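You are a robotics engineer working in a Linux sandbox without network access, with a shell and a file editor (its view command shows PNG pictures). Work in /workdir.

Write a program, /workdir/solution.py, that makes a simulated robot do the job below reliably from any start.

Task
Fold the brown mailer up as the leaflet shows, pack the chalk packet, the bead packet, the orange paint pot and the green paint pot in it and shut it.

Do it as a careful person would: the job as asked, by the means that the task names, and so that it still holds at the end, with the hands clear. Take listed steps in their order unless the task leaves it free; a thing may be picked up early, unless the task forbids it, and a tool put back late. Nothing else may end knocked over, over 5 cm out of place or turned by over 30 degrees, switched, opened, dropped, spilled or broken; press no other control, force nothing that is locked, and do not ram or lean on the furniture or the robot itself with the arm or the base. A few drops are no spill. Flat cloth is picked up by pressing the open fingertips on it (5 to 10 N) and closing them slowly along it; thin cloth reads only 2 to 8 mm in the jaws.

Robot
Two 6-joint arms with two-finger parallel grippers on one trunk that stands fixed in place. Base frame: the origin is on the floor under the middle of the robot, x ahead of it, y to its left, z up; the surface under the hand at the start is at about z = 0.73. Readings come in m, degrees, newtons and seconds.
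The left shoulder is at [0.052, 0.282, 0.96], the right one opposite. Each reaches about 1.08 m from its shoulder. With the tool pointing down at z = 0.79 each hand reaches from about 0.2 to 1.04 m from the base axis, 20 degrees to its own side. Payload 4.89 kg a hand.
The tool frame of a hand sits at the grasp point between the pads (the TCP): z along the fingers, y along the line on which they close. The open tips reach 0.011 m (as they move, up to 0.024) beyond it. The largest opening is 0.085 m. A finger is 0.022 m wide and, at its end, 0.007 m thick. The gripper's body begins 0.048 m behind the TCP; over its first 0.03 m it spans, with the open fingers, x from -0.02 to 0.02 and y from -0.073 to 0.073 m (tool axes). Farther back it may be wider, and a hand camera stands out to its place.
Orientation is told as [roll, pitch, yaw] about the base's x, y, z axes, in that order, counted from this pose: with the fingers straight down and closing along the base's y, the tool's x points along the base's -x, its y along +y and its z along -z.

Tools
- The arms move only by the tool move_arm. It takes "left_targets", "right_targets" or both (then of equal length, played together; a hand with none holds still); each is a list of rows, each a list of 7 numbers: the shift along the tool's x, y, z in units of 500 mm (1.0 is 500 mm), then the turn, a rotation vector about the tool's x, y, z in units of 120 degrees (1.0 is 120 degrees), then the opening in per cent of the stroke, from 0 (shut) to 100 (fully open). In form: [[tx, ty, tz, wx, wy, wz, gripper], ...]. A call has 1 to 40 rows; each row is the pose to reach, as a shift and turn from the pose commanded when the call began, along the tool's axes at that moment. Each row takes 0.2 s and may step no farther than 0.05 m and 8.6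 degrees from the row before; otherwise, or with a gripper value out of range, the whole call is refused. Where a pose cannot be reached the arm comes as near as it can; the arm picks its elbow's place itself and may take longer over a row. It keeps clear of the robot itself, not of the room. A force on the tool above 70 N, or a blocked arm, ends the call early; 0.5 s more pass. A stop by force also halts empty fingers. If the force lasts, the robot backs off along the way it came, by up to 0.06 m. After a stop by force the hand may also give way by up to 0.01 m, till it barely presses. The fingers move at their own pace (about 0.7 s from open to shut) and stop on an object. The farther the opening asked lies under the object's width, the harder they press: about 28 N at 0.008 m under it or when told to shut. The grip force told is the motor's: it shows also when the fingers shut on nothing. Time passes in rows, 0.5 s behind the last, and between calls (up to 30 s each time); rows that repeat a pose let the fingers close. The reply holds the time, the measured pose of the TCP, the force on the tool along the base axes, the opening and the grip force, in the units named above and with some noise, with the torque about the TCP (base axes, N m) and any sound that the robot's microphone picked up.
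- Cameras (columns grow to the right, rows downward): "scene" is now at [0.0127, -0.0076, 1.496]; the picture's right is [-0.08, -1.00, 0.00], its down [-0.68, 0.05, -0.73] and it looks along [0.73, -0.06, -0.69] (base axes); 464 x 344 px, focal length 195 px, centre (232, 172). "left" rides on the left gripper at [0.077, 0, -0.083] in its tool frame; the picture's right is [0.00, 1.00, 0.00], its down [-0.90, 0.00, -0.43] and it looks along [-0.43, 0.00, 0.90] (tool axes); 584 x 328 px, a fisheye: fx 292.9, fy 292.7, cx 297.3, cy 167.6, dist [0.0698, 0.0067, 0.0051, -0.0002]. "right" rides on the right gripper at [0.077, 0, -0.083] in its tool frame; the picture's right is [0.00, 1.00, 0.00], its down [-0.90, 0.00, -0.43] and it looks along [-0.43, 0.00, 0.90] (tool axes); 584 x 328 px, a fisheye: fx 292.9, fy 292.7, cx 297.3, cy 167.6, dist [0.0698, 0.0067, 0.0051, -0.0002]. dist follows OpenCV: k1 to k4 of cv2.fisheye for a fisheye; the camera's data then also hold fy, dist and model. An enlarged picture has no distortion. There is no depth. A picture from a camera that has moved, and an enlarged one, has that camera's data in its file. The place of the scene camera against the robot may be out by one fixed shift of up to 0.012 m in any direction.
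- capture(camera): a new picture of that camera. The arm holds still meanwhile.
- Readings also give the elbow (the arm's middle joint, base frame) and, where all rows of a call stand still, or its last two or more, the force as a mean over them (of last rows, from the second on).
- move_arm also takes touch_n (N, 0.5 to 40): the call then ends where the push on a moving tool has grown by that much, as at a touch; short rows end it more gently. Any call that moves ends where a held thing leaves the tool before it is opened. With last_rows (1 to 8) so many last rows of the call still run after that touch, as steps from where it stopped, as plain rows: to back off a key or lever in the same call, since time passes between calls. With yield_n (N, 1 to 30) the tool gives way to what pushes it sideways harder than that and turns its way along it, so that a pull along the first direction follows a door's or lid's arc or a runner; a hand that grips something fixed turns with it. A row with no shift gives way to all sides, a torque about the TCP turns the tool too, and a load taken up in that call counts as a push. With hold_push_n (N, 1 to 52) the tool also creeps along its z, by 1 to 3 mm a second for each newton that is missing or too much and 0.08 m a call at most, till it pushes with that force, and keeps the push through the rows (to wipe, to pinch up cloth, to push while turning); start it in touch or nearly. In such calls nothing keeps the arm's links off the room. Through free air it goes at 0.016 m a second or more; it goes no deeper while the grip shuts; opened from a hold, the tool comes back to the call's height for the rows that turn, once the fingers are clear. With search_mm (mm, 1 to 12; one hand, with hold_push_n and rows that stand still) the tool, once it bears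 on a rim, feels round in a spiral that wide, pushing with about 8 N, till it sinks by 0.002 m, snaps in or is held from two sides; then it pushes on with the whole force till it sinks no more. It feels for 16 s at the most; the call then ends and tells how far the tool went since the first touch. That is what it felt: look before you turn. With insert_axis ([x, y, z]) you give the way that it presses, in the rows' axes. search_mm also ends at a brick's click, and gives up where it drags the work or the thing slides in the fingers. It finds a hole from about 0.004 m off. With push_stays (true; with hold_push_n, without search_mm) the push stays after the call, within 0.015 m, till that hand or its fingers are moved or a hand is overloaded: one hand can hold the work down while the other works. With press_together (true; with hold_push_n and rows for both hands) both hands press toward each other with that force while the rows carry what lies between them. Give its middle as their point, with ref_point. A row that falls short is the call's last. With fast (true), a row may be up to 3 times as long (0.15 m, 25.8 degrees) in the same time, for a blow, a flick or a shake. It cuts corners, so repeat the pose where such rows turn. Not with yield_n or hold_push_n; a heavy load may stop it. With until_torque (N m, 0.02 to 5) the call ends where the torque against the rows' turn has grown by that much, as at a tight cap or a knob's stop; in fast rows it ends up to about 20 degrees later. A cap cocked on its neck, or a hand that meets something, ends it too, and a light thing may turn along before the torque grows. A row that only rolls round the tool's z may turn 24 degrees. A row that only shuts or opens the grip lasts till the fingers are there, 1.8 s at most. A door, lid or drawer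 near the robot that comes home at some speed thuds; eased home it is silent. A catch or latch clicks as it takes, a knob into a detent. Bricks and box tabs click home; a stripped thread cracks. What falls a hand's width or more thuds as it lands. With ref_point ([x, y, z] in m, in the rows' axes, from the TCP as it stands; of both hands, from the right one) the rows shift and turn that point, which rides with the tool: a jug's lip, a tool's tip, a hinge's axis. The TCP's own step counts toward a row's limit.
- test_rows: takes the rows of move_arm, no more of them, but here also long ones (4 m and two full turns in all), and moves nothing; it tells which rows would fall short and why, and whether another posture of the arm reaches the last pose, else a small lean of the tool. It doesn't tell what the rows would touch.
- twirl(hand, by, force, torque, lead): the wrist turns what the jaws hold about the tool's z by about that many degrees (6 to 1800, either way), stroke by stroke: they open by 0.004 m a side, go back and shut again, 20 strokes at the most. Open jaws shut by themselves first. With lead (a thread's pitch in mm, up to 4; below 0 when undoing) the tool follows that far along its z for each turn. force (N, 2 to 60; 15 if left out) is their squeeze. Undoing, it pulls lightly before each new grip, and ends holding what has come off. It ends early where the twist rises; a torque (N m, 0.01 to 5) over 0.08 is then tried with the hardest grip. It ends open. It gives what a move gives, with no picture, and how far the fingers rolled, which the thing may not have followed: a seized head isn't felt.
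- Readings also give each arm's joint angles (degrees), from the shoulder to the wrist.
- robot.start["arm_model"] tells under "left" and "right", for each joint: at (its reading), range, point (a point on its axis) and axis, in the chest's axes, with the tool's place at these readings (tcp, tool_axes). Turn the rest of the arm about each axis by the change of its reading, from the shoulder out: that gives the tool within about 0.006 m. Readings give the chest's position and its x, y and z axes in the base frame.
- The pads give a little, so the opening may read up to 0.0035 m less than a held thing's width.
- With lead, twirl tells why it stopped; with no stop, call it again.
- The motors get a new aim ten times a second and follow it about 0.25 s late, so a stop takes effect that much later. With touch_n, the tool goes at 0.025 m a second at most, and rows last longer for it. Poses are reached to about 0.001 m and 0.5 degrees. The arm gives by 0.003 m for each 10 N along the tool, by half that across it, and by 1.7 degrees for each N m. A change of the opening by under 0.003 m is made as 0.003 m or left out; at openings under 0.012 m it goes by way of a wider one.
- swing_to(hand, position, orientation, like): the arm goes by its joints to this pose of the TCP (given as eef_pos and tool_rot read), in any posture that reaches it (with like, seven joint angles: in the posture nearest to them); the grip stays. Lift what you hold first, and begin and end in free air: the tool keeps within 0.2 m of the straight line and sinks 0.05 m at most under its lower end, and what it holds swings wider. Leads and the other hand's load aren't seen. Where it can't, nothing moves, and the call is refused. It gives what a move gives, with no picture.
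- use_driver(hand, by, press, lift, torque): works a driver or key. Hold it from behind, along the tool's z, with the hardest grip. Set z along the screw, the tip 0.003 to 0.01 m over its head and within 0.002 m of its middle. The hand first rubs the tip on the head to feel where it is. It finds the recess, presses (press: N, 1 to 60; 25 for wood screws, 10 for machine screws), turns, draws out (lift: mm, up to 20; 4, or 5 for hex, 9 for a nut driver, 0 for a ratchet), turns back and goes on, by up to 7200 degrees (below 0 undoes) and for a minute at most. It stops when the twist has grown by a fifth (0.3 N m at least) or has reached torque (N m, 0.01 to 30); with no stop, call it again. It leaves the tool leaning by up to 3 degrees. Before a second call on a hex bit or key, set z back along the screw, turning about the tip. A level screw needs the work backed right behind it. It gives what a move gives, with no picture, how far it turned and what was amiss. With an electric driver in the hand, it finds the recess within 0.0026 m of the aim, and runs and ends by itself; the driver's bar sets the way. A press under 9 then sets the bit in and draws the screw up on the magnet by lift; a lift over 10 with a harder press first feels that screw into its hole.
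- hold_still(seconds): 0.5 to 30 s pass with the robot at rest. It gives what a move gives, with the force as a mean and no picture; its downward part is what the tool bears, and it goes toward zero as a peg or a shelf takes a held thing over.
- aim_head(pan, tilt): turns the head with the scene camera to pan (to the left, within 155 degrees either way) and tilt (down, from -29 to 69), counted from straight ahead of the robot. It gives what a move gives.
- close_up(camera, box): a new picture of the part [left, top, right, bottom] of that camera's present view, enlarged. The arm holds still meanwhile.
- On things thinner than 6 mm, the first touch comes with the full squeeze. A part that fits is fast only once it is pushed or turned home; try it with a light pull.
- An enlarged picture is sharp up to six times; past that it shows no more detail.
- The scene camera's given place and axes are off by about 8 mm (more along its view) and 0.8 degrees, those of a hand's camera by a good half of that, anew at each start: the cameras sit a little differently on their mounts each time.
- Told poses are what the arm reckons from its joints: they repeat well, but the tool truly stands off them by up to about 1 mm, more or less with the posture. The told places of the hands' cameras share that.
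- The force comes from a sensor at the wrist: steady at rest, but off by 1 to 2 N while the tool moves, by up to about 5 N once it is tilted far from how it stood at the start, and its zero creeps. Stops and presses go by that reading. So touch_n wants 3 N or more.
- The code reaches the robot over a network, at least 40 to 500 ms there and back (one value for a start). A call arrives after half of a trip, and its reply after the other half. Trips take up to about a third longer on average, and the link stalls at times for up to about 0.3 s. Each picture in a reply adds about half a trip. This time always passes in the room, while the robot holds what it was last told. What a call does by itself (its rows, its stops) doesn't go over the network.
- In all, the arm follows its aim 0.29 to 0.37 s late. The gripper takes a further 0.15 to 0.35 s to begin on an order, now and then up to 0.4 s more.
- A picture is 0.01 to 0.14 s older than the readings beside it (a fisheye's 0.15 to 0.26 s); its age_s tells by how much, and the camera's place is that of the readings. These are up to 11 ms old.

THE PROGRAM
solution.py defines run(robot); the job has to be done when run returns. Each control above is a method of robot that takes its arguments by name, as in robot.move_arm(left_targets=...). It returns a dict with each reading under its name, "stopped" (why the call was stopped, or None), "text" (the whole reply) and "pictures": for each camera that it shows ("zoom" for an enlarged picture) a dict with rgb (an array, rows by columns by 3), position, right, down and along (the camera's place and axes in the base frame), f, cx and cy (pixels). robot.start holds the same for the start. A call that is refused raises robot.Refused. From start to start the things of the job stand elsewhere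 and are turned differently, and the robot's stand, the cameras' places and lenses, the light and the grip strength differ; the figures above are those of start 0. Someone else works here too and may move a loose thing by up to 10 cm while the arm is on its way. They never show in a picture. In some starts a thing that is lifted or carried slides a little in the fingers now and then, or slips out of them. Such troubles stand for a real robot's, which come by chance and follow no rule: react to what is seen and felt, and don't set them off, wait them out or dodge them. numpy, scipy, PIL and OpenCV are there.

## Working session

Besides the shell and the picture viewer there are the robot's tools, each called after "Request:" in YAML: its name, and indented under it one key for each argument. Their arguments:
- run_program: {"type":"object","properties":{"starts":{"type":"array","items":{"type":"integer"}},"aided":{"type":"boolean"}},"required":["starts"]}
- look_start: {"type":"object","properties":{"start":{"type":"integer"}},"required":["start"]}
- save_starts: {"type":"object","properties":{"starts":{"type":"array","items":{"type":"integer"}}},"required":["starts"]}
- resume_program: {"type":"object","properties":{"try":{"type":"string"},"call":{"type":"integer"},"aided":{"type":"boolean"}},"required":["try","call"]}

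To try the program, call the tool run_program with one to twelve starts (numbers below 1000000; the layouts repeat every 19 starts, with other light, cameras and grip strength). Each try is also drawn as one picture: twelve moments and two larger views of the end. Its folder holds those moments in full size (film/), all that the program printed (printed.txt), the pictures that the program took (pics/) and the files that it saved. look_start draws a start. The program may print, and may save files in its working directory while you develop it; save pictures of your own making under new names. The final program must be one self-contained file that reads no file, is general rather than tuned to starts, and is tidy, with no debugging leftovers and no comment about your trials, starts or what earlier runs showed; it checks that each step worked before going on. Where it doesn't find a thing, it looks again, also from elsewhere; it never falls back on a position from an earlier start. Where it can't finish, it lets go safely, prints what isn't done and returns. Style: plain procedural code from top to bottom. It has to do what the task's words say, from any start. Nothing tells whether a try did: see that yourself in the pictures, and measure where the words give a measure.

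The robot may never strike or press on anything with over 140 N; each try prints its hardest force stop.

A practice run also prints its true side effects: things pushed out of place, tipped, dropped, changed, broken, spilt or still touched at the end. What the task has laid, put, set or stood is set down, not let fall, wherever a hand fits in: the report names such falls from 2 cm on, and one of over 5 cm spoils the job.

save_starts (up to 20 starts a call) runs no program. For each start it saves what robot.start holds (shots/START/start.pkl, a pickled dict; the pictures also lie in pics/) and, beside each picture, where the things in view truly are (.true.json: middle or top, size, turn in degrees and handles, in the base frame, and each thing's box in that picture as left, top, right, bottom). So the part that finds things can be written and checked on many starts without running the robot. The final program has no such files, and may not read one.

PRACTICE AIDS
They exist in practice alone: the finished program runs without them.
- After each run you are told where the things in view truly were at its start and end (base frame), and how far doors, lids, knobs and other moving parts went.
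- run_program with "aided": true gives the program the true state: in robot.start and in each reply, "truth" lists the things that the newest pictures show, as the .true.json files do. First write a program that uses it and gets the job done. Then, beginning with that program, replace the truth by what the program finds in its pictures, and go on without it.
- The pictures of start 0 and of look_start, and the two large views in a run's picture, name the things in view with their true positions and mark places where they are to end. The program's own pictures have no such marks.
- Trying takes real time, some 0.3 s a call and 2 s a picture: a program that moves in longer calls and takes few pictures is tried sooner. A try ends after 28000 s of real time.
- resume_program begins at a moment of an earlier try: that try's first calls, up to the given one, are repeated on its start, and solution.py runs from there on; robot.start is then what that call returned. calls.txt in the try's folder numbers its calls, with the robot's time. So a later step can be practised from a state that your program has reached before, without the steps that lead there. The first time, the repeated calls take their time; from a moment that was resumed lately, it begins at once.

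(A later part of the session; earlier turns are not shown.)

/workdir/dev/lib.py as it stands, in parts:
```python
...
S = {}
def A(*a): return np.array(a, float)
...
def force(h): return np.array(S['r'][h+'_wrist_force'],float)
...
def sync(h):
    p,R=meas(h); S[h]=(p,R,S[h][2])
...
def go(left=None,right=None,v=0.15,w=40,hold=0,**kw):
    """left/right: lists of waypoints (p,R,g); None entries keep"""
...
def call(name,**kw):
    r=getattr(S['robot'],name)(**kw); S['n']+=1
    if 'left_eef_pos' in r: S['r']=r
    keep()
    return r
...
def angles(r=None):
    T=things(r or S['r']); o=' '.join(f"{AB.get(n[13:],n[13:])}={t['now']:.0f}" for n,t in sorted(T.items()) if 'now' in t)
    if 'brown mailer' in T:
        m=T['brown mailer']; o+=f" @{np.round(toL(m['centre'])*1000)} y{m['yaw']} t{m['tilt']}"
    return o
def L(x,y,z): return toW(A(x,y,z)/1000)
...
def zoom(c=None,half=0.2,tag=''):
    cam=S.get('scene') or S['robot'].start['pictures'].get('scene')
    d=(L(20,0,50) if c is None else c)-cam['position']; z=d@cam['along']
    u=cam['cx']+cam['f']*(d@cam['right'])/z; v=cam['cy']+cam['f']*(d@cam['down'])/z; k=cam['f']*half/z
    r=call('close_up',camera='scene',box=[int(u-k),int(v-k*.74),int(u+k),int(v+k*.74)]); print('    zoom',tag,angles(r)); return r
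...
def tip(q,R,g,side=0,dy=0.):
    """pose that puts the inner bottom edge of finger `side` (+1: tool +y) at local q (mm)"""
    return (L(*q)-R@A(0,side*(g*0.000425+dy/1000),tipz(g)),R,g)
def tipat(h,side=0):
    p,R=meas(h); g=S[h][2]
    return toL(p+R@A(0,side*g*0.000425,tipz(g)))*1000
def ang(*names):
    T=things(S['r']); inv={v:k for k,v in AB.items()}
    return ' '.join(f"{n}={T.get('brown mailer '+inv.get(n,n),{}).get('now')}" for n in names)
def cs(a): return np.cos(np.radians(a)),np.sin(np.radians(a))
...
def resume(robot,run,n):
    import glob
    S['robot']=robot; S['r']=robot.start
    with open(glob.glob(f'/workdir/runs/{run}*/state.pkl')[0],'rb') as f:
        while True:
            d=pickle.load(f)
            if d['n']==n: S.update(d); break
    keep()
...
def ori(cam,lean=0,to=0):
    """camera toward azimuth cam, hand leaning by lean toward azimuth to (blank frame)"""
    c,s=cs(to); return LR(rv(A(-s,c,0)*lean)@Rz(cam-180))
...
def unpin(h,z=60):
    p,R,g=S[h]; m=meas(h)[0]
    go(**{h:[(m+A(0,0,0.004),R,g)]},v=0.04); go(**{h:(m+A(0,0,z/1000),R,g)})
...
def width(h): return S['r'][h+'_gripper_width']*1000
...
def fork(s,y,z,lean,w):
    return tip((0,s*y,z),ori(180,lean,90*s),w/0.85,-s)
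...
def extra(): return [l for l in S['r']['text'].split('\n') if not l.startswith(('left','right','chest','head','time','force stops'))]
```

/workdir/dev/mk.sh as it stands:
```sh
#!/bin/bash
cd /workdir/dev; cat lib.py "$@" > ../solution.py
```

```bash
cd /workdir/dev; cat >> lib.py <<'EOF'
def A5(s=1): 
    n='l' if s>0 else 'r'; N=n.upper()
    return ' '.join(x for x in ang('F','B',n+'fe',n+'be',N+'O',N+'T',N+'I').split() if 'None' not in x)
def snd(): return [l for l in extra() if 'stops so far' not in l]
def press_to(h,n,v=0.02):
    p,R,g=S[h]; f=force(h)[2]; d=n-f
    go(**{h:(p-A(0.004*d/24,0,d/2200),R,g)},v=v,hold=3)
EOF
cat > e6.py <<'EOF'
def run(robot):
    resume(robot,'027',96); s=1; h='left'; o='right'
    R=ori(90*s)
    def P(y,z): return tip((0,s*y,z),R,0)
    go(left=[tip((0,s*230,170),ori(180),0),P(230,130),P(200,100)],v=0.2); print(A5())
    for k in [(150,100),(110,100),(80,98),(79,85),(82,76)]:
        go(left=P(*k),v=0.06,hold=2); print(k,A5(),force(h),S['n'])
    go(left=P(83,68),v=0.03,hold=2); print(A5(),force(h),tipat(h))
    press_to(h,15); print(A5(),force(h),tipat(h),S['n'])
    zoom(L(0,50,40),0.15)
    Q=ori(180,45,-90*s)
    def on(a,r=50):
        c,sn=cs(a); return tip((0,s*(85-r*sn+6.5*c),70+r*c+6.5*sn),Q,0)
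    unpin(o,90); go(right=[tip((0,-s*20,125),Q,0),on(55)],v=0.15)
    for a in (90,120,150,165,175,180,184,188):
        go(right=[on(a-15 if a<=150 else a-2),on(a)],v=0.04,hold=3); print(a,A5(),force(h),force(o),snd(),S['n'])
        if abs(force(o)[1])>9: break
    for n in (25,35,45):
        press_to(h,n); print(n,A5(),force(h),force(o),tipat(h)[2].round(1),snd(),S['n'])
    zoom(L(0,50,40),0.13)
    go(left=P(83,90),v=0.03,hold=3); print(A5(),snd())
    go(right=tip((0,0,60),Q,0),hold=3); print(A5(),snd(),S['n']); zoom(L(0,50,40),0.13)
EOF
./mk.sh e6.py
```

```text
(no output)
```

Request:
resume_program:
  try: "027_start17"
  call: 96
  aided: true

```text
start 17: the program ran to its end; ended at 345 s after 27 calls; force stops 0; side effects: none; picture: runs/031_start17/film.png
truly, at the start (base frame, m): brown mailer middle [0.696, 0.162, 0.731], turned -93.0 degrees; chalk packet middle [0.723, -0.224, 0.744], turned 45.0 degrees; brown mailer inside top [0.7, 0.162, 0.733], turned -93.0 degrees; bead packet middle [0.774, -0.173, 0.745], turned 45.0 degrees; orange paint pot middle [0.799, -0.299, 0.746], turned 45.0 degrees; green paint pot middle [0.85, -0.249, 0.746], turned 45.0 degrees; brown mailer front wall middle [0.605, 0.167, 0.731], turned to 0.0 degrees (shut 90.0, open 0.0); brown mailer left front ear middle [0.613, 0.281, 0.731], turned to -0.0 degrees (shut 90.0, open 0.0); brown mailer right front ear middle [0.599, 0.054, 0.731], turned to -0.0 degrees (shut 90.0, open 0.0); brown mailer left outer wall middle [0.704, 0.285, 0.731], turned to -0.0 degrees (shut 90.0, open 0.0); brown mailer left wall top middle [0.706, 0.321, 0.731], turned to 0.0 degrees (shut 90.0, open 0.0); brown mailer right outer wall middle [0.689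, 0.039, 0.731], turned to -0.0 degrees (shut 90.0, open 0.0); brown mailer left inner wall middle [0.708, 0.356, 0.731], turned to 0.0 degrees (shut 90.0, open 0.0); brown mailer back wall middle [0.788, 0.156, 0.731], turned to -0.0 degrees (shut 90.0, open 0.0); brown mailer right wall top middle [0.687, 0.003, 0.731], turned to 0.0 degrees (shut 90.0, open 0.0); brown mailer left back ear middle [0.793, 0.27, 0.731], turned to 0.0 degrees (shut 90.0, open 0.0)
truly, at the end (base frame, m): brown mailer middle [0.677, 0.252, 0.731], turned -89.0 degrees; chalk packet middle [0.723, -0.224, 0.744], turned 45.0 degrees; brown mailer inside top [0.681, 0.252, 0.733], turned -89.0 degrees; bead packet middle [0.774, -0.173, 0.745], turned 45.0 degrees; brown mailer right outer wall middle [0.679, 0.129, 0.732], turned to 0.1 degrees (shut 90.0, open 0.0); brown mailer left inner wall middle [0.676, 0.359, 0.807], turned to 48.2 degrees (shut 90.0, open 0.0); brown mailer right back ear middle [0.757, 0.144, 0.761], turned to -36.4 degrees (shut 90.0, open 0.0); brown mailer right front ear middle [0.6, 0.143, 0.761], turned to -37.5 degrees (shut 90.0, open 0.0); brown mailer lid middle [0.773, 0.253, 0.846], turned to -22.8 degrees (shut 90.0, open 0.0); brown mailer back wall middle [0.74, 0.253, 0.764], turned to 83.1 degrees (shut 90.0, open 0.0); brown mailer front wall middle [0.615, 0.252, 0.763], turned to 83.1 degrees (shut 90.0, open 0.0); brown mailer right lid wing middle [0.774, 0.149, 0.846], turned to 0.0 degrees (shut 90.0, open 0.0); brown mailer right wall top middle [0.679, 0.093, 0.732], turned to -0.0 degrees (shut 90.0, open 0.0); brown mailer left back ear middle [0.714, 0.344, 0.766], turned to 80.9 degrees (shut 90.0, open 0.0); brown mailer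 left front ear middle [0.64, 0.343, 0.766], turned to 80.9 degrees (shut 90.0, open 0.0); brown mailer left lid wing middle [0.772, 0.357, 0.846], turned to 0.1 degrees (shut 90.0, open 0.0)
truly, parts that move: brown mailer front wall turns from 90 (shut) to 0 (open) degrees: 0 at the start, 0 to 85 on the way, 83.1 at the end; brown mailer left front ear turns from 90 (shut) to 0 (open) degrees: -0 at the start, -0 to 89.7 on the way, 80.9 at the end; brown mailer right front ear turns from 90 (shut) to 0 (open) degrees: -0 at the start, -37.8 to -0 on the way, -37.5 at the end; brown mailer left outer wall turns from 90 (shut) to 0 (open) degrees: -0 at the start, -0 to 90.2 on the way, 49.6 at the end; brown mailer left wall top turns from 90 (shut) to 0 (open) degrees: 0 at the start, -0.1 to 80.9 on the way, 45.8 at the end; brown mailer right outer wall turns from 90 (shut) to 0 (open) degrees: -0 at the start, -0 to 2.7 on the way, 0.1 at the end; brown mailer left inner wall turns from 90 (shut) to 0 (open) degrees: 0 at the start, -0.1 to 87.4 on the way, 48.2 at the end; brown mailer back wall turns from 90 (shut) to 0 (open) degrees: -0 at the start, -0 to 89.5 on the way, 83.1 at the end
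F=84.0 B=83.9 lfe=78.7 lbe=78.6 LO=40.1 LT=9.7 LI=19.4
(150, 100) F=82.3 B=82.0 lfe=81.1 lbe=80.9 LO=52.3 LT=10.9 LI=22.9 [-0.3  1.  -0.2] 98
(110, 100) F=81.7 B=80.9 lfe=85.7 lbe=85.5 LO=72.3 LT=13.3 LI=27.5 [-0.4  1.4 -0.1] 99
(80, 98) F=81.7 B=80.9 lfe=89.3 lbe=89.3 LO=89.0 LT=14.1 LI=29.0 [-0.9  1.5  0.3] 100
(79, 85) F=81.7 B=80.9 lfe=89.7 lbe=89.7 LO=90.2 LT=19.7 LI=41.0 [-0.2  0.8  2. ] 101
(82, 76) F=81.7 B=80.9 lfe=88.9 lbe=88.9 LO=87.1 LT=25.9 LI=56.1 [ 0.9 -0.2  4.5] 102
F=81.7 B=80.9 lfe=88.4 lbe=88.4 LO=84.7 LT=37.1 LI=59.0 [-2.6  2.  10.3] [-0.058  84.7417 72.6001]
F=81.7 B=80.9 lfe=88.2 lbe=88.1 LO=83.4 LT=51.1 LI=46.7 [-0.1  1.  11.8] [-0.174  84.8833 71.3005] 104
    zoom  B=81 F=82 lbe=88 lfe=88 LI=46 lw=0 LO=83 LT=52 rbe=-36 rfe=-38 RO=0 RT=-0 @[-1.  1.  1.] y-90.0 t0
90 F=81.7 B=80.9 lfe=87.8 lbe=87.7 LO=82.0 LT=67.1 LI=37.5 [1.5 1.6 8.8] [-0.9 -1.7 -1.4] [] 109
120 F=81.7 B=81.2 lfe=88.0 lbe=87.9 LO=82.9 LT=58.3 LI=59.6 [ 0.7  0.  10.3] [ 0.2 -3.2  1.5] [] 110
150 F=82.5 B=82.5 lfe=89.0 lbe=89.0 LO=87.4 LT=64.5 LI=78.6 [ 0.9 -0.3  7.6] [-0.7 -2.4 -0.3] [] 111
165 F=82.8 B=82.7 lfe=89.3 lbe=89.3 LO=88.6 LT=76.1 LI=80.7 [0.5 0.4 4.8] [-0.3 -3.2 -0.6] [] 112
175 F=82.9 B=82.8 lfe=89.3 lbe=89.3 LO=88.7 LT=79.0 LI=80.2 [0.  0.1 3.9] [-1.7 -3.  -0.9] [] 113
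180 F=82.9 B=82.9 lfe=89.3 lbe=89.3 LO=88.9 LT=79.9 LI=83.9 [-0.8  0.8  4.8] [ 0.1 -3.  -1.2] [] 114
184 F=83.1 B=83.1 lfe=89.4 lbe=89.4 LO=89.0 LT=80.9 LI=87.4 [-0.7  0.9  4.3] [-0.8 -4.6 -1.4] [] 115
188 F=83.1 B=83.1 lfe=80.9 lbe=80.9 LO=49.6 LT=45.8 LI=48.2 [-0.2  0.2  0. ] [-1.3 -2.3 -1.1] [] 116
25 F=83.1 B=83.1 lfe=80.9 lbe=80.9 LO=49.6 LT=45.8 LI=48.2 [0.2 1.2 0.6] [-0.6 -2.8 -1.5] 53.8 [] 117
35 F=83.1 B=83.1 lfe=80.9 lbe=80.9 LO=49.6 LT=45.8 LI=48.2 [2.7 4.7 6.1] [-2.2 -5.6 -8.3] 42.1 [] 118
45 F=83.1 B=83.1 lfe=80.9 lbe=80.9 LO=49.6 LT=45.8 LI=48.2 [ 0.1  6.7 14.5] [ -2.   -8.  -15.7] 26.8 [] 119
    zoom  B=83 F=83 lbe=81 lfe=81 LI=48 lw=0 LO=50 LT=46 Lid=-23 rbe=-36 rfe=-38 RO=0 @[-2. 63.  1.] y-89.0 t0
F=83.1 B=83.1 lfe=80.9 lbe=80.9 LO=49.6 LT=45.8 LI=48.2 []
F=83.1 B=83.1 lfe=80.9 lbe=80.9 LI=48.2 [] 122
    zoom  B=83 F=83 lbe=81 lfe=81 LI=48 lw=0 Lid=-23 rbe=-36 rfe=-38 rw=0 RO=0 RT=-0 @[-2. 63.  1.] y-89.0 t0
```

```bash
cd /workdir/dev; cat > e6.py <<'EOF'
def run(robot):
    resume(robot,'027',96); s=1; h='left'; o='right'
    R=ori(90*s)
    def P(y,z,n=0): p,_,_=tip((0,s*y,z),R,0); return (p-A(0.004*n/24,0,0),R,0)
    go(left=[tip((0,s*230,170),ori(180),0),P(230,130),P(200,100)],v=0.2)
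    go(left=[P(86,100),P(86,85)],v=0.08,hold=2); print(A5(),force(h))
    for k in [(85,75),(80,68,10),(79,59,22)]:
        go(left=P(*k),v=0.03,hold=2); print(k,A5(),force(h),tipat(h).round(1),S['n'])
    Q=ori(180,45,-90*s)
    def on(a,r=50):
        c,sn=cs(a); return tip((0,s*(85-r*sn+6.5*c),68+r*c+6.5*sn),Q,0)
    unpin(o,90); go(right=[tip((0,-s*20,125),Q,0),on(55)],v=0.15)
    for a in (90,120,150,165,175,180,184,188):
        go(right=[on(a-15 if a<=150 else a-2),on(a)],v=0.04,hold=3); print(a,A5(),force(h),force(o),snd(),S['n'])
        if abs(force(o)[1])>14 or 'click' in S['r']['text']: break
    for n in (35,):
        press_to(h,n); print(n,A5(),force(h),force(o),tipat(h)[2].round(1),snd(),S['n'])
    zoom(L(0,50,40),0.13)
    go(right=tip((0,50,30),Q,0),v=0.03,hold=3); print(A5(),snd(),S['n'])
    go(left=P(80,90),v=0.03,hold=3); print(A5(),snd()); zoom(L(0,50,40),0.13)
EOF
./mk.sh e6.py
```

```text
(no output)
```

Request:
resume_program:
  try: "027_start17"
  call: 96
  aided: true

```text
start 17: the program ran to its end; ended at 331 s after 19 calls; force stops 0; side effects: kit left inner is still touched; picture: runs/032_start17/film.png
truly, at the start (base frame, m): brown mailer middle [0.696, 0.162, 0.731], turned -93.0 degrees; chalk packet middle [0.723, -0.224, 0.744], turned 45.0 degrees; brown mailer inside top [0.7, 0.162, 0.733], turned -93.0 degrees; bead packet middle [0.774, -0.173, 0.745], turned 45.0 degrees; orange paint pot middle [0.799, -0.299, 0.746], turned 45.0 degrees; green paint pot middle [0.85, -0.249, 0.746], turned 45.0 degrees; brown mailer front wall middle [0.605, 0.167, 0.731], turned to 0.0 degrees (shut 90.0, open 0.0); brown mailer left front ear middle [0.613, 0.281, 0.731], turned to -0.0 degrees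 (shut 90.0, open 0.0); brown mailer right front ear middle [0.599, 0.054, 0.731], turned to -0.0 degrees (shut 90.0, open 0.0); brown mailer left outer wall middle [0.704, 0.285, 0.731], turned to -0.0 degrees (shut 90.0, open 0.0); brown mailer left wall top middle [0.706, 0.321, 0.731], turned to 0.0 degrees (shut 90.0, open 0.0); brown mailer right outer wall middle [0.689, 0.039, 0.731], turned to -0.0 degrees (shut 90.0, open 0.0); brown mailer left inner wall middle [0.708, 0.356, 0.731], turned to 0.0 degrees (shut 90.0, open 0.0); brown mailer back wall middle [0.788, 0.156, 0.731], turned to -0.0 degrees (shut 90.0, open 0.0); brown mailer right wall top middle [0.687, 0.003, 0.731], turned to 0.0 degrees (shut 90.0, open 0.0); brown mailer left back ear middle [0.793, 0.27, 0.731], turned to 0.0 degrees (shut 90.0, open 0.0)
truly, at the end (base frame, m): brown mailer middle [0.677, 0.194, 0.731], turned -89.0 degrees; brown mailer inside top [0.681, 0.194, 0.733], turned -89.0 degrees; brown mailer left inner wall middle [0.676, 0.258, 0.775], turned to 52.3 degrees (shut 90.0, open 0.0); brown mailer left wall top middle [0.676, 0.284, 0.797], turned to 83.7 degrees (shut 90.0, open 0.0); brown mailer left outer wall middle [0.676, 0.286, 0.764], turned to 87.5 degrees (shut 90.0, open 0.0); brown mailer back wall middle [0.739, 0.195, 0.764], turned to 84.7 degrees (shut 90.0, open 0.0); brown mailer left back ear middle [0.712, 0.282, 0.765], turned to 89.1 degrees (shut 90.0, open 0.0); brown mailer front wall middle [0.615, 0.193, 0.764], turned to 84.7 degrees (shut 90.0, open 0.0); brown mailer left front ear middle [0.64, 0.281, 0.765], turned to 89.1 degrees (shut 90.0, open 0.0); brown mailer left lid wing middle [0.768, 0.299, 0.848], turned to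 0.1 degrees (shut 90.0, open 0.0); brown mailer lid middle [0.769, 0.195, 0.847], turned to -22.7 degrees (shut 90.0, open 0.0); brown mailer right back ear middle [0.756, 0.086, 0.761], turned to -36.4 degrees (shut 90.0, open 0.0); brown mailer right outer wall middle [0.679, 0.07, 0.732], turned to 0.0 degrees (shut 90.0, open 0.0); brown mailer right front ear middle [0.601, 0.084, 0.761], turned to -37.5 degrees (shut 90.0, open 0.0); brown mailer tuck flap middle [0.808, 0.196, 0.924], turned to 4.4 degrees (shut 90.0, open 0.0); brown mailer right lid wing middle [0.771, 0.092, 0.847], turned to 0.0 degrees (shut 90.0, open 0.0)
truly, parts that move: brown mailer front wall turns from 90 (shut) to 0 (open) degrees: 0 at the start, 0 to 84.7 on the way, 84.7 at the end; brown mailer left front ear turns from 90 (shut) to 0 (open) degrees: -0 at the start, -0 to 90.4 on the way, 89.1 at the end; brown mailer right front ear turns from 90 (shut) to 0 (open) degrees: -0 at the start, -37.5 to -0 on the way, -37.5 at the end; brown mailer left outer wall turns from 90 (shut) to 0 (open) degrees: -0 at the start, -0 to 90.4 on the way, 87.5 at the end; brown mailer left wall top turns from 90 (shut) to 0 (open) degrees: 0 at the start, 0 to 92 on the way, 83.7 at the end; brown mailer right outer wall turns from 90 (shut) to 0 (open) degrees: -0 at the start, -0 to 0.5 on the way, 0 at the end; brown mailer left inner wall turns from 90 (shut) to 0 (open) degrees: 0 at the start, 0 to 72.1 on the way, 52.3 at the end; brown mailer back wall turns from 90 (shut) to 0 (open) degrees: -0 at the start, -0 to 84.7 on the way, 84.7 at the end
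F=81.7 B=80.9 lfe=89.9 lbe=89.9 LO=90.3 LT=16.9 LI=33.8 [0.4 1.1 1.7]
(85, 75) F=81.7 B=80.9 lfe=89.4 lbe=89.4 LO=89.5 LT=25.4 LI=51.1 [-0.7  0.2  5.8] [-0.1 86.6 77.1] 99
(80, 68, 10) F=81.7 B=80.9 lfe=90.1 lbe=90.2 LO=90.4 LT=44.1 LI=46.2 [1.4 2.  9.6] [-0.1 83.  72.4] 100
(79, 59, 22) F=81.8 B=81.4 lfe=90.4 lbe=90.9 LO=90.4 LT=56.8 LI=38.1 [ 3.8  2.4 23.2] [-0.2 81.9 70.8] 101
90 F=83.7 B=83.2 lfe=89.6 lbe=91.9 LO=89.9 LT=82.0 LI=24.7 [ 4.5  0.6 18. ] [-0.7 -1.5 -0.8] [] 105
120 F=84.0 B=83.8 lfe=89.5 lbe=91.8 LO=89.8 LT=86.3 LI=28.9 [ 4.4  0.2 17.1] [-1.1 -1.9 -1.4] [] 106
150 F=84.3 B=84.2 lfe=89.5 lbe=91.5 LO=89.8 LT=89.9 LI=53.4 [ 4.5  0.4 16.8] [-1.1 -2.9 -0.2] [] 107
165 F=84.4 B=84.4 lfe=89.5 lbe=91.2 LO=89.7 LT=91.0 LI=68.9 [ 4.3  0.5 16.5] [-0.6 -3.  -0.6] [] 108
175 F=84.6 B=84.6 lfe=89.4 lbe=89.5 LO=89.1 LT=91.8 LI=71.7 [ 4.   3.7 16.8] [ -3.  -13.9   4.2] [] 109
180 F=84.6 B=84.6 lfe=89.4 lbe=89.4 LO=89.1 LT=91.7 LI=72.0 [ 2.5  8.2 16.6] [ -4.1 -17.7   5. ] [] 110
35 F=84.6 B=84.6 lfe=89.4 lbe=89.4 LO=89.1 LT=91.6 LI=72.1 [ 6.8  9.2 32.8] [ -3.5 -17.1   4.3] 66.7 [] 111
    zoom  B=85 F=85 lbe=89 lfe=89 LI=72 lw=0 LO=89 LT=92 Lid=-23 rbe=-36 rfe=-38 rw=0 RO=0 tuck flap=4 @[0. 5. 1.] y-89.0 t0
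F=84.7 B=84.7 lfe=89.9 lbe=90.0 LO=89.4 LT=92.0 LI=71.2 [] 113
F=84.7 B=84.7 lfe=89.1 lbe=89.1 LO=87.5 LT=83.7 LI=52.3 []
    zoom  B=85 F=85 lbe=89 lfe=89 LI=52 lw=0 LO=88 LT=84 Lid=-23 rbe=-36 rfe=-38 rw=0 RO=0 tuck flap=4 @[-2.  5.  1.] y-89.0 t0
```

```bash
cd /workdir/dev; cat > e6.py <<'EOF'
def run(robot):
    resume(robot,'027',96); s=1; h='left'; o='right'
    R=ori(90*s)
    def P(y,z,n=0): p,_,_=tip((0,s*y,z),R,0); return (p-A(0.004*n/24,0,0),R,0)
    go(left=[tip((0,s*230,170),ori(180),0),P(230,130),P(200,100)],v=0.2)
    go(left=[P(86,100),P(86,85)],v=0.08); go(left=[P(85,75),P(80,68,10),P(79,54,30)],v=0.03,hold=2)
    for i in range(4):
        print(A5(),force(h),tipat(h).round(1),S['n']); call('hold_still',seconds=3)
    print(A5(),force(h),tipat(h).round(1),S['n'])
    go(left=[P(82,75),P(100,110),P(130,130)],v=0.06,hold=2); print('free',A5(),S['n'])
    go(left=[tip((0,s*200,150),ori(180,25,90*s),60),fork(s,150,110,50,55)],v=0.15); print(A5())
    for k in [(130,88,50,55),(85,90,50,55),(58,84,50,55),(48,68,30,52),(53,48,10,41),(68,38,0,25),(78,36,0,16),(84,36,0,12),(87,36,0,8)]:
        r=go(left=fork(s,*k),v=0.05,hold=3); print(k,A5(),force(h),round(width(h),1),S['n'],snd())
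    zoom(L(0,50,40),0.13)
    go(left=[fork(s,75,36,0,25)],hold=4); print(A5(),snd(),S['n'])
    go(left=[fork(s,75,100,0,25)]); print(A5(),S['n']); zoom(L(0,50,40),0.13)
EOF
./mk.sh e6.py
```

```text
(no output)
```

Request:
resume_program:
  try: "027_start17"
  call: 96
  aided: true

```text
start 17: the program ran to its end; ended at 346 s after 22 calls; force stops 0; side effects: kit is still touched; picture: runs/033_start17/film.png
truly, at the start (base frame, m): brown mailer middle [0.696, 0.162, 0.731], turned -93.0 degrees; chalk packet middle [0.723, -0.224, 0.744], turned 45.0 degrees; brown mailer inside top [0.7, 0.162, 0.733], turned -93.0 degrees; bead packet middle [0.774, -0.173, 0.745], turned 45.0 degrees; orange paint pot middle [0.799, -0.299, 0.746], turned 45.0 degrees; green paint pot middle [0.85, -0.249, 0.746], turned 45.0 degrees; brown mailer front wall middle [0.605, 0.167, 0.731], turned to 0.0 degrees (shut 90.0, open 0.0); brown mailer left front ear middle [0.613, 0.281, 0.731], turned to -0.0 degrees (shut 90.0, open 0.0); brown mailer right front ear middle [0.599, 0.054, 0.731], turned to -0.0 degrees (shut 90.0, open 0.0); brown mailer left outer wall middle [0.704, 0.285, 0.731], turned to -0.0 degrees (shut 90.0, open 0.0); brown mailer left wall top middle [0.706, 0.321, 0.731], turned to 0.0 degrees (shut 90.0, open 0.0); brown mailer right outer wall middle [0.689, 0.039, 0.731], turned to -0.0 degrees (shut 90.0, open 0.0); brown mailer left inner wall middle [0.708, 0.356, 0.731], turned to 0.0 degrees (shut 90.0, open 0.0); brown mailer back wall middle [0.788, 0.156, 0.731], turned to -0.0 degrees (shut 90.0, open 0.0); brown mailer right wall top middle [0.687, 0.003, 0.731], turned to 0.0 degrees (shut 90.0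, open 0.0); brown mailer left back ear middle [0.793, 0.27, 0.731], turned to 0.0 degrees (shut 90.0, open 0.0)
truly, at the end (base frame, m): brown mailer middle [0.677, 0.191, 0.731], turned -90.0 degrees; brown mailer inside top [0.681, 0.191, 0.733], turned -90.0 degrees; brown mailer left inner wall middle [0.677, 0.293, 0.803], turned to 49.4 degrees (shut 90.0, open 0.0); brown mailer front wall middle [0.615, 0.191, 0.764], turned to 84.4 degrees (shut 90.0, open 0.0); brown mailer left wall top middle [0.677, 0.322, 0.785], turned to 53.4 degrees (shut 90.0, open 0.0); brown mailer back wall middle [0.74, 0.191, 0.764], turned to 84.3 degrees (shut 90.0, open 0.0); brown mailer right outer wall middle [0.677, 0.068, 0.732], turned to 0.6 degrees (shut 90.0, open 0.0); brown mailer left lid wing middle [0.77, 0.295, 0.847], turned to 0.1 degrees (shut 90.0, open 0.0); brown mailer left back ear middle [0.713, 0.282, 0.765], turned to 82.2 degrees (shut 90.0, open 0.0); brown mailer right front ear middle [0.599, 0.083, 0.761], turned to -37.5 degrees (shut 90.0, open 0.0); brown mailer left front ear middle [0.641, 0.282, 0.765], turned to 82.2 degrees (shut 90.0, open 0.0); brown mailer left outer wall middle [0.677, 0.303, 0.757], turned to 50.7 degrees (shut 90.0, open 0.0); brown mailer right back ear middle [0.755, 0.083, 0.761], turned to -36.4 degrees (shut 90.0, open 0.0); brown mailer right wall top middle [0.677, 0.032, 0.732], turned to -0.1 degrees (shut 90.0, open 0.0); brown mailer lid middle [0.77, 0.191, 0.847], turned to -22.4 degrees (shut 90.0, open 0.0); brown mailer right lid wing middle [0.77, 0.087, 0.847], turned to 0.0 degrees (shut 90.0, open 0.0)
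truly, parts that move: brown mailer front wall turns from 90 (shut) to 0 (open) degrees: 0 at the start, 0 to 84.6 on the way, 84.4 at the end; brown mailer left front ear turns from 90 (shut) to 0 (open) degrees: -0 at the start, -0 to 89.9 on the way, 82.2 at the end; brown mailer right front ear turns from 90 (shut) to 0 (open) degrees: -0 at the start, -37.5 to -0 on the way, -37.5 at the end; brown mailer left outer wall turns from 90 (shut) to 0 (open) degrees: -0 at the start, -0 to 90.3 on the way, 50.7 at the end; brown mailer left wall top turns from 90 (shut) to 0 (open) degrees: 0 at the start, 0 to 91.4 on the way, 53.4 at the end; brown mailer right outer wall turns from 90 (shut) to 0 (open) degrees: -0 at the start, -0 to 0.6 on the way, 0.6 at the end; brown mailer left inner wall turns from 90 (shut) to 0 (open) degrees: 0 at the start, 0 to 88.6 on the way, 49.4 at the end; brown mailer back wall turns from 90 (shut) to 0 (open) degrees: -0 at the start, -0 to 84.6 on the way, 84.3 at the end
F=81.9 B=81.6 lfe=89.8 lbe=90.4 LO=90.2 LT=60.2 LI=37.7 [ 3.6  1.7 32.3] [-0.  81.9 70.1] 99
F=82.8 B=82.8 lfe=89.6 lbe=89.9 LO=90.1 LT=72.2 LI=30.0 [ 4.4  0.8 30. ] [-0.2 81.1 68.9] 100
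F=84.1 B=84.1 lfe=89.6 lbe=89.6 LO=90.0 LT=88.6 LI=21.3 [ 4.7 -0.6 26.6] [-0.4 80.4 67.2] 101
F=84.4 B=84.4 lfe=89.6 lbe=89.6 LO=89.9 LT=90.4 LI=21.0 [ 4.2 -0.5 26. ] [-0.5 80.5 67. ] 102
F=84.6 B=84.6 lfe=89.5 lbe=89.5 LO=89.8 LT=91.4 LI=21.0 [ 4.1 -0.2 26.4] [-0.7 80.6 67. ] 103
free F=84.6 B=84.6 lfe=82.4 lbe=82.4 LO=50.5 LT=53.0 LI=20.8 104
F=84.6 B=84.6 lfe=82.4 lbe=82.4 LO=50.4 LT=53.0 LI=20.8
(130, 88, 50, 55) F=84.6 B=84.6 lfe=82.4 lbe=82.4 LO=50.4 LT=53.0 LI=20.8 [ 1.1  0.2 -0.1] 55.2 106 []
(85, 90, 50, 55) F=83.7 B=83.6 lfe=84.7 lbe=84.7 LO=63.9 LT=58.0 LI=21.3 [ 0.9  0.5 -0.6] 55.2 107 []
(58, 84, 50, 55) F=83.6 B=83.3 lfe=88.8 lbe=88.8 LO=85.9 LT=53.4 LI=20.9 [ 1.8  1.9 -0.8] 55.2 108 []
(48, 68, 30, 52) F=83.6 B=83.3 lfe=89.0 lbe=88.9 LO=86.7 LT=69.4 LI=26.6 [ 0.3  0.7 -0.7] 52.4 109 []
(53, 48, 10, 41) F=83.7 B=83.6 lfe=89.5 lbe=89.5 LO=89.5 LT=83.0 LI=39.3 [0.7 0.7 0.3] 41.6 110 []
(68, 38, 0, 25) F=84.2 B=84.2 lfe=89.6 lbe=89.6 LO=88.7 LT=90.6 LI=59.2 [0.  0.6 3.4] 25.5 111 []
(78, 36, 0, 16) F=84.3 B=84.3 lfe=89.4 lbe=89.4 LO=89.0 LT=90.6 LI=73.4 [ 0.6 -6.3  1.8] 17.6 112 []
(84, 36, 0, 12) F=84.3 B=84.4 lfe=89.4 lbe=89.4 LO=89.0 LT=83.5 LI=83.6 [  0.5 -11.2   4.6] 16.1 113 []
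(87, 36, 0, 8) F=84.3 B=84.4 lfe=89.4 lbe=89.4 LO=89.0 LT=80.5 LI=88.1 [  0.  -11.6   5.2] 15.2 114 []
    zoom  B=84 F=84 lbe=89 lfe=89 LI=89 lw=0 LO=89 LT=80 Lid=-22 rbe=-36 rfe=-38 rw=0 RO=1 RT=-0 @[-2.  2.  1.] y-90.0 t0
F=84.3 B=84.4 lfe=89.3 lbe=89.3 LO=88.6 LT=76.2 LI=85.6 [] 116
F=84.4 B=84.3 lfe=82.2 lbe=82.2 LO=50.7 LT=53.4 LI=49.4 117
    zoom  B=84 F=84 lbe=82 lfe=82 LI=49 lw=0 LO=51 LT=53 Lid=-22 rbe=-36 rfe=-38 rw=0 RO=1 RT=-0 @[-2.  2.  1.] y-90.0 t0
```

```bash
cd /workdir/dev; cat > e6.py <<'EOF'
def run(robot):
    resume(robot,'027',108); s=1; h='left'; o='right'
    def F(w,y=89): return tip((-24,s*y,30),ori(180,18,180),w/.85)
    go(left=tip((0,88,36),ori(180),14/.85),hold=3); sync(h)
    go(left=F(14),v=0.05,hold=1); go(left=F(6),hold=6); print(A5(),force(h),width(h),snd(),S['n'],angles()[-30:])
    R=ori(180,43,-88*s)
    def P(z,n=0): p,_,_=tip((20,s*96,z+5),R,0); return (p-A(0.004*n/24,0,0),R,0)
    unpin(o,80); go(right=[tip((20,-s*10,110),R,0),P(85)],v=0.15,hold=2); print(A5(),force(h),force(o),snd(),S['n'])
    for k in ((72,0),(66,10),(59,24)):
        go(right=P(*k),v=0.02,hold=3); print(k,A5(),force(h),force(o),tipat(o).round(1),snd(),S['n'])
    call('hold_still',seconds=4); print(A5(),snd())
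    for w in (12,10.5,7,12):
        go(left=F(w),hold=15); print(w,A5(),force(h),force(o),round(width(h),1),snd(),S['n'])
    zoom(L(0,50,40),0.13)
    go(right=P(90),v=0.03,hold=3); print(A5(),snd())
    go(left=F(30),hold=5); print(A5(),snd(),S['n'])
EOF
./mk.sh e6.py
```

```text
(no output)
```

Request:
resume_program:
  try: "027_start17"
  call: 108
  aided: true

```text
start 17: the program ran to its end; ended at 360 s after 17 calls; force stops 0; side effects: kit left side is still touched; kit left inner is still touched; picture: runs/034_start17/film.png
truly, at the start (base frame, m): brown mailer middle [0.696, 0.162, 0.731], turned -93.0 degrees; chalk packet middle [0.723, -0.224, 0.744], turned 45.0 degrees; brown mailer inside top [0.7, 0.162, 0.733], turned -93.0 degrees; bead packet middle [0.774, -0.173, 0.745], turned 45.0 degrees; orange paint pot middle [0.799, -0.299, 0.746], turned 45.0 degrees; green paint pot middle [0.85, -0.249, 0.746], turned 45.0 degrees; brown mailer front wall middle [0.605, 0.167, 0.731], turned to 0.0 degrees (shut 90.0, open 0.0); brown mailer left front ear middle [0.613, 0.281, 0.731], turned to -0.0 degrees (shut 90.0, open 0.0); brown mailer right front ear middle [0.599, 0.054, 0.731], turned to -0.0 degrees (shut 90.0, open 0.0); brown mailer left outer wall middle [0.704, 0.285, 0.731], turned to -0.0 degrees (shut 90.0, open 0.0); brown mailer left wall top middle [0.706, 0.321, 0.731], turned to 0.0 degrees (shut 90.0, open 0.0); brown mailer right outer wall middle [0.689, 0.039, 0.731], turned to -0.0 degrees (shut 90.0, open 0.0); brown mailer left inner wall middle [0.708, 0.356, 0.731], turned to 0.0 degrees (shut 90.0, open 0.0); brown mailer back wall middle [0.788, 0.156, 0.731], turned to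 -0.0 degrees (shut 90.0, open 0.0); brown mailer right wall top middle [0.687, 0.003, 0.731], turned to 0.0 degrees (shut 90.0, open 0.0); brown mailer left back ear middle [0.793, 0.27, 0.731], turned to 0.0 degrees (shut 90.0, open 0.0)
truly, at the end (base frame, m): brown mailer middle [0.675, 0.198, 0.731], turned -92.0 degrees; brown mailer inside top [0.679, 0.198, 0.733], turned -92.0 degrees; brown mailer left front ear middle [0.641, 0.287, 0.766], turned to 89.3 degrees (shut 90.0, open 0.0); brown mailer left inner wall middle [0.678, 0.271, 0.772], turned to 104.3 degrees (shut 90.0, open 0.0); brown mailer left wall top middle [0.678, 0.288, 0.799], turned to 50.4 degrees (shut 90.0, open 0.0); brown mailer left outer wall middle [0.678, 0.29, 0.764], turned to 88.7 degrees (shut 90.0, open 0.0); brown mailer left back ear middle [0.715, 0.284, 0.766], turned to 89.3 degrees (shut 90.0, open 0.0); brown mailer left lid wing middle [0.776, 0.298, 0.846], turned to 0.1 degrees (shut 90.0, open 0.0); brown mailer front wall middle [0.611, 0.201, 0.763], turned to 82.4 degrees (shut 90.0, open 0.0); brown mailer lid middle [0.771, 0.194, 0.846], turned to -22.8 degrees (shut 90.0, open 0.0); brown mailer back wall middle [0.738, 0.196, 0.764], turned to 82.4 degrees (shut 90.0, open 0.0); brown mailer tuck flap middle [0.813, 0.193, 0.921], turned to 4.4 degrees (shut 90.0, open 0.0); brown mailer right lid wing middle [0.767, 0.091, 0.846], turned to 0.0 degrees (shut 90.0, open 0.0); brown mailer right front ear middle [0.591, 0.093, 0.76], turned to -37.5 degrees (shut 90.0, open 0.0); brown mailer right back ear middle [0.749, 0.086, 0.76], turned to -36.4 degrees (shut 90.0, open 0.0); brown mailer right outer wall middle [0.67, 0.075, 0.732], turned to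 0.1 degrees (shut 90.0, open 0.0)
truly, parts that move: brown mailer front wall turns from 90 (shut) to 0 (open) degrees: 0 at the start, 0 to 82.4 on the way, 82.4 at the end; brown mailer left front ear turns from 90 (shut) to 0 (open) degrees: -0 at the start, -0 to 90 on the way, 89.3 at the end; brown mailer right front ear turns from 90 (shut) to 0 (open) degrees: -0 at the start, -37.5 to -0 on the way, -37.5 at the end; brown mailer left outer wall turns from 90 (shut) to 0 (open) degrees: -0 at the start, -0 to 90.4 on the way, 88.7 at the end; brown mailer left wall top turns from 90 (shut) to 0 (open) degrees: 0 at the start, 0 to 64 on the way, 50.4 at the end; brown mailer right outer wall turns from 90 (shut) to 0 (open) degrees: -0 at the start, -0 to 0.7 on the way, 0.1 at the end; brown mailer left inner wall turns from 90 (shut) to 0 (open) degrees: 0 at the start, 0 to 121.6 on the way, 104.3 at the end; brown mailer back wall turns from 90 (shut) to 0 (open) degrees: -0 at the start, -0 to 82.4 on the way, 82.4 at the end
F=82.2 B=81.8 lfe=89.9 LO=90.4 LT=59.3 LI=120.3 [1.6 3.8 0.4] 9.2 [] 111 RT=-0 @[-1.  2.  1.] y-90.0 t0
F=82.2 B=82.0 lfe=89.9 LO=90.4 LT=59.6 LI=119.9 [ 0.2  1.3 -1. ] [-1.2 -2.  -0.8] [] 114
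(72, 0) F=82.2 B=82.0 lfe=90.0 LO=90.4 LT=59.7 LI=119.9 [ 0.2  1.8 -1. ] [-0.9 -1.4 -0.8] [20.2 95.7 76.4] [] 115
(66, 10) F=82.2 B=82.0 lfe=90.0 LO=90.4 LT=59.7 LI=119.9 [ 0.   1.3 -1.3] [ 0.3 -2.   2.1] [18.9 96.2 71.6] [] 116
(59, 24) F=82.2 B=82.1 lfe=90.0 LO=90.4 LT=60.0 LI=119.6 [-1.   1.6 -1.1] [ 1.7 -2.3 11.9] [18.6 96.  71.2] [] 117
F=82.2 B=82.2 lfe=90.0 LO=90.4 LT=60.2 LI=119.4 []
12 F=82.3 B=82.2 lfe=89.6 LO=90.0 LT=61.9 LI=114.8 [ 0.   0.4 -1.2] [ 1.4 -2.  11.9] 12.3 [] 119
10.5 F=82.3 B=82.3 lfe=89.7 LO=90.1 LT=63.0 LI=114.8 [-0.5 -0.4 -0.6] [ 1.4 -2.1 11.8] 10.3 [] 120
7 F=82.4 B=82.4 lfe=89.8 LO=90.2 LT=63.9 LI=115.9 [-0.2  0.6 -0.5] [ 1.1 -2.9 11.6] 9.2 [] 121
12 F=82.4 B=82.4 lfe=89.6 LO=89.9 LT=64.0 LI=112.9 [-0.4 -0.5 -0.7] [ 0.7 -2.2 11.5] 12.3 [] 122
    zoom  B=82 F=82 lfe=90 LI=113 lw=0 LO=90 LT=64 Lid=-22 rbe=-36 rfe=-38 rw=0 RO=1 RT=-0 tuck flap=4 @[-2.  2.  1.] y-90.0 t0
F=82.4 B=82.4 lfe=89.6 LO=89.9 LT=60.9 LI=113.8 []
F=82.4 B=82.4 lfe=89.3 LO=88.7 LT=50.4 LI=104.3 [] 125
```

```bash
cd /workdir/dev; python3 - <<'EOF'
s=open('e6.py').read()
s=s.replace("for k in ((72,0),(66,10),(59,24)):","for k in ((59,16),(50,28)):").replace("s*96","s*97")
s=s.replace("""    for w in (12,10.5,7,12):
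        go(left=F(w),hold=15); print(w,A5(),force(h),force(o),round(width(h),1),snd(),S['n'])
""","""    for w,n in ((12,0),(9.8,0),(9.8,35),(9.8,45)):
        if n: press_to(o,n)
        go(left=F(w),hold=20); print(w,A5(),force(h),force(o),round(width(h),1),tipat(o).round(1),snd(),S['n'])
""")
open('e6.py','w').write(s)
EOF
./mk.sh e6.py
```

```text
(no output)
```

Request:
resume_program:
  try: "027_start17"
  call: 108
  aided: true

```text
start 17: the program ran to its end; ended at 367 s after 18 calls; force stops 0; side effects: kit left side is still touched; kit left inner is still touched; picture: runs/035_start17/film.png
truly, at the start (base frame, m): brown mailer middle [0.696, 0.162, 0.731], turned -93.0 degrees; chalk packet middle [0.723, -0.224, 0.744], turned 45.0 degrees; brown mailer inside top [0.7, 0.162, 0.733], turned -93.0 degrees; bead packet middle [0.774, -0.173, 0.745], turned 45.0 degrees; orange paint pot middle [0.799, -0.299, 0.746], turned 45.0 degrees; green paint pot middle [0.85, -0.249, 0.746], turned 45.0 degrees; brown mailer front wall middle [0.605, 0.167, 0.731], turned to 0.0 degrees (shut 90.0, open 0.0); brown mailer left front ear middle [0.613, 0.281, 0.731], turned to -0.0 degrees (shut 90.0, open 0.0); brown mailer right front ear middle [0.599, 0.054, 0.731], turned to -0.0 degrees (shut 90.0, open 0.0); brown mailer left outer wall middle [0.704, 0.285, 0.731], turned to -0.0 degrees (shut 90.0, open 0.0); brown mailer left wall top middle [0.706, 0.321, 0.731], turned to 0.0 degrees (shut 90.0, open 0.0); brown mailer right outer wall middle [0.689, 0.039, 0.731], turned to -0.0 degrees (shut 90.0, open 0.0); brown mailer left inner wall middle [0.708, 0.356, 0.731], turned to 0.0 degrees (shut 90.0, open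 0.0); brown mailer back wall middle [0.788, 0.156, 0.731], turned to -0.0 degrees (shut 90.0, open 0.0); brown mailer right wall top middle [0.687, 0.003, 0.731], turned to 0.0 degrees (shut 90.0, open 0.0); brown mailer left back ear middle [0.793, 0.27, 0.731], turned to 0.0 degrees (shut 90.0, open 0.0)
truly, at the end (base frame, m): brown mailer middle [0.675, 0.199, 0.731], turned -91.0 degrees; brown mailer inside top [0.679, 0.199, 0.733], turned -91.0 degrees; brown mailer left front ear middle [0.641, 0.288, 0.766], turned to 89.2 degrees (shut 90.0, open 0.0); brown mailer left inner wall middle [0.677, 0.271, 0.772], turned to 99.9 degrees (shut 90.0, open 0.0); brown mailer left wall top middle [0.677, 0.289, 0.799], turned to 54.0 degrees (shut 90.0, open 0.0); brown mailer left outer wall middle [0.677, 0.291, 0.764], turned to 88.4 degrees (shut 90.0, open 0.0); brown mailer left lid wing middle [0.774, 0.3, 0.846], turned to 0.1 degrees (shut 90.0, open 0.0); brown mailer front wall middle [0.612, 0.2, 0.763], turned to 82.8 degrees (shut 90.0, open 0.0); brown mailer lid middle [0.771, 0.197, 0.846], turned to -22.8 degrees (shut 90.0, open 0.0); brown mailer back wall middle [0.738, 0.198, 0.764], turned to 82.8 degrees (shut 90.0, open 0.0); brown mailer tuck flap middle [0.812, 0.196, 0.921], turned to 4.4 degrees (shut 90.0, open 0.0); brown mailer right lid wing middle [0.769, 0.093, 0.846], turned to 0.0 degrees (shut 90.0, open 0.0); brown mailer right front ear middle [0.594, 0.092, 0.76], turned to -37.4 degrees (shut 90.0, open 0.0); brown mailer right back ear middle [0.751, 0.089, 0.76], turned to -36.4 degrees (shut 90.0, open 0.0); brown mailer right outer wall middle [0.673, 0.076, 0.732], turned to 0.1 degrees (shut 90.0, open 0.0);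 brown mailer right wall top middle [0.672, 0.04, 0.732], turned to -0.1 degrees (shut 90.0, open 0.0)
truly, parts that move: brown mailer front wall turns from 90 (shut) to 0 (open) degrees: 0 at the start, 0 to 82.8 on the way, 82.8 at the end; brown mailer left front ear turns from 90 (shut) to 0 (open) degrees: -0 at the start, -0 to 90 on the way, 89.2 at the end; brown mailer right front ear turns from 90 (shut) to 0 (open) degrees: -0 at the start, -37.5 to -0 on the way, -37.4 at the end; brown mailer left outer wall turns from 90 (shut) to 0 (open) degrees: -0 at the start, -0 to 90.4 on the way, 88.4 at the end; brown mailer left wall top turns from 90 (shut) to 0 (open) degrees: 0 at the start, 0 to 69.9 on the way, 54 at the end; brown mailer right outer wall turns from 90 (shut) to 0 (open) degrees: -0 at the start, -0 to 0.7 on the way, 0.1 at the end; brown mailer left inner wall turns from 90 (shut) to 0 (open) degrees: 0 at the start, 0 to 121.6 on the way, 99.9 at the end; brown mailer back wall turns from 90 (shut) to 0 (open) degrees: -0 at the start, -0 to 82.8 on the way, 82.8 at the end
F=82.2 B=81.8 lfe=89.9 LO=90.4 LT=59.3 LI=120.3 [1.6 3.8 0.4] 9.2 [] 111 RT=-0 @[-1.  2.  1.] y-90.0 t0
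F=82.2 B=82.0 lfe=89.9 LO=90.4 LT=59.6 LI=119.9 [ 0.2  1.5 -1.1] [-1.2 -2.  -0.8] [] 114
(59, 16) F=82.2 B=82.1 lfe=90.0 LO=90.4 LT=60.3 LI=119.3 [ 0.9  3.  -1.1] [-1.3 -3.8 13.8] [18.6 97.  71.8] [] 115
(50, 28) F=82.2 B=82.2 lfe=89.9 LO=90.3 LT=61.5 LI=118.2 [ 1.5  3.4 -1.4] [ 1.6 -3.6 27.1] [18.4 96.6 71.5] [] 116
F=82.4 B=82.4 lfe=89.8 LO=90.2 LT=63.8 LI=116.0 []
12 F=82.8 B=82.8 lfe=89.6 LO=90.0 LT=69.3 LI=107.5 [-0.8  1.2 -1.2] [ 1.7 -3.  25.7] 12.3 [18.2 97.3 70.5] [] 118
9.8 F=82.8 B=82.8 lfe=89.5 LO=89.7 LT=69.7 LI=107.3 [-1.1  1.8 -1. ] [ 1.  -3.6 26.2] 11.7 [17.9 96.9 70.4] [] 119
9.8 F=82.8 B=82.8 lfe=89.5 LO=89.7 LT=69.7 LI=107.5 [-2.5  2.5 -1.3] [ 3.4 -4.1 31.8] 11.2 [17.6 96.7 70.4] [] 121
9.8 F=82.8 B=82.8 lfe=89.5 LO=89.7 LT=69.9 LI=107.6 [-3.2  2.8 -1.2] [ 4.8 -4.1 41.2] 11.2 [17.4 96.7 70.4] [] 123
    zoom  B=83 F=83 lfe=90 LI=108 lw=0 LO=90 LT=70 Lid=-22 rbe=-36 rfe=-38 rw=0 RO=0 RT=-0 tuck flap=4 @[-2.  2.  2.] y-90.0 t0
F=82.8 B=82.8 lfe=89.6 LO=90.0 LT=67.6 LI=112.0 []
F=82.8 B=82.8 lfe=89.2 LO=88.4 LT=54.0 LI=99.9 [] 126
```

```bash
cd /workdir/dev; python3 - <<'EOF'
s=open('e6.py').read()
s=s.replace("((12,0),(9.8,0),(9.8,35),(9.8,45))","((6,40),(6,0),(9.4,0),(9.4,0),(0,0),(9.4,0),(13,0))").replace("s*y,30)","s*y,22)")
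open('e6.py','w').write(s)
EOF
./mk.sh e6.py
```

```text
(no output)
```

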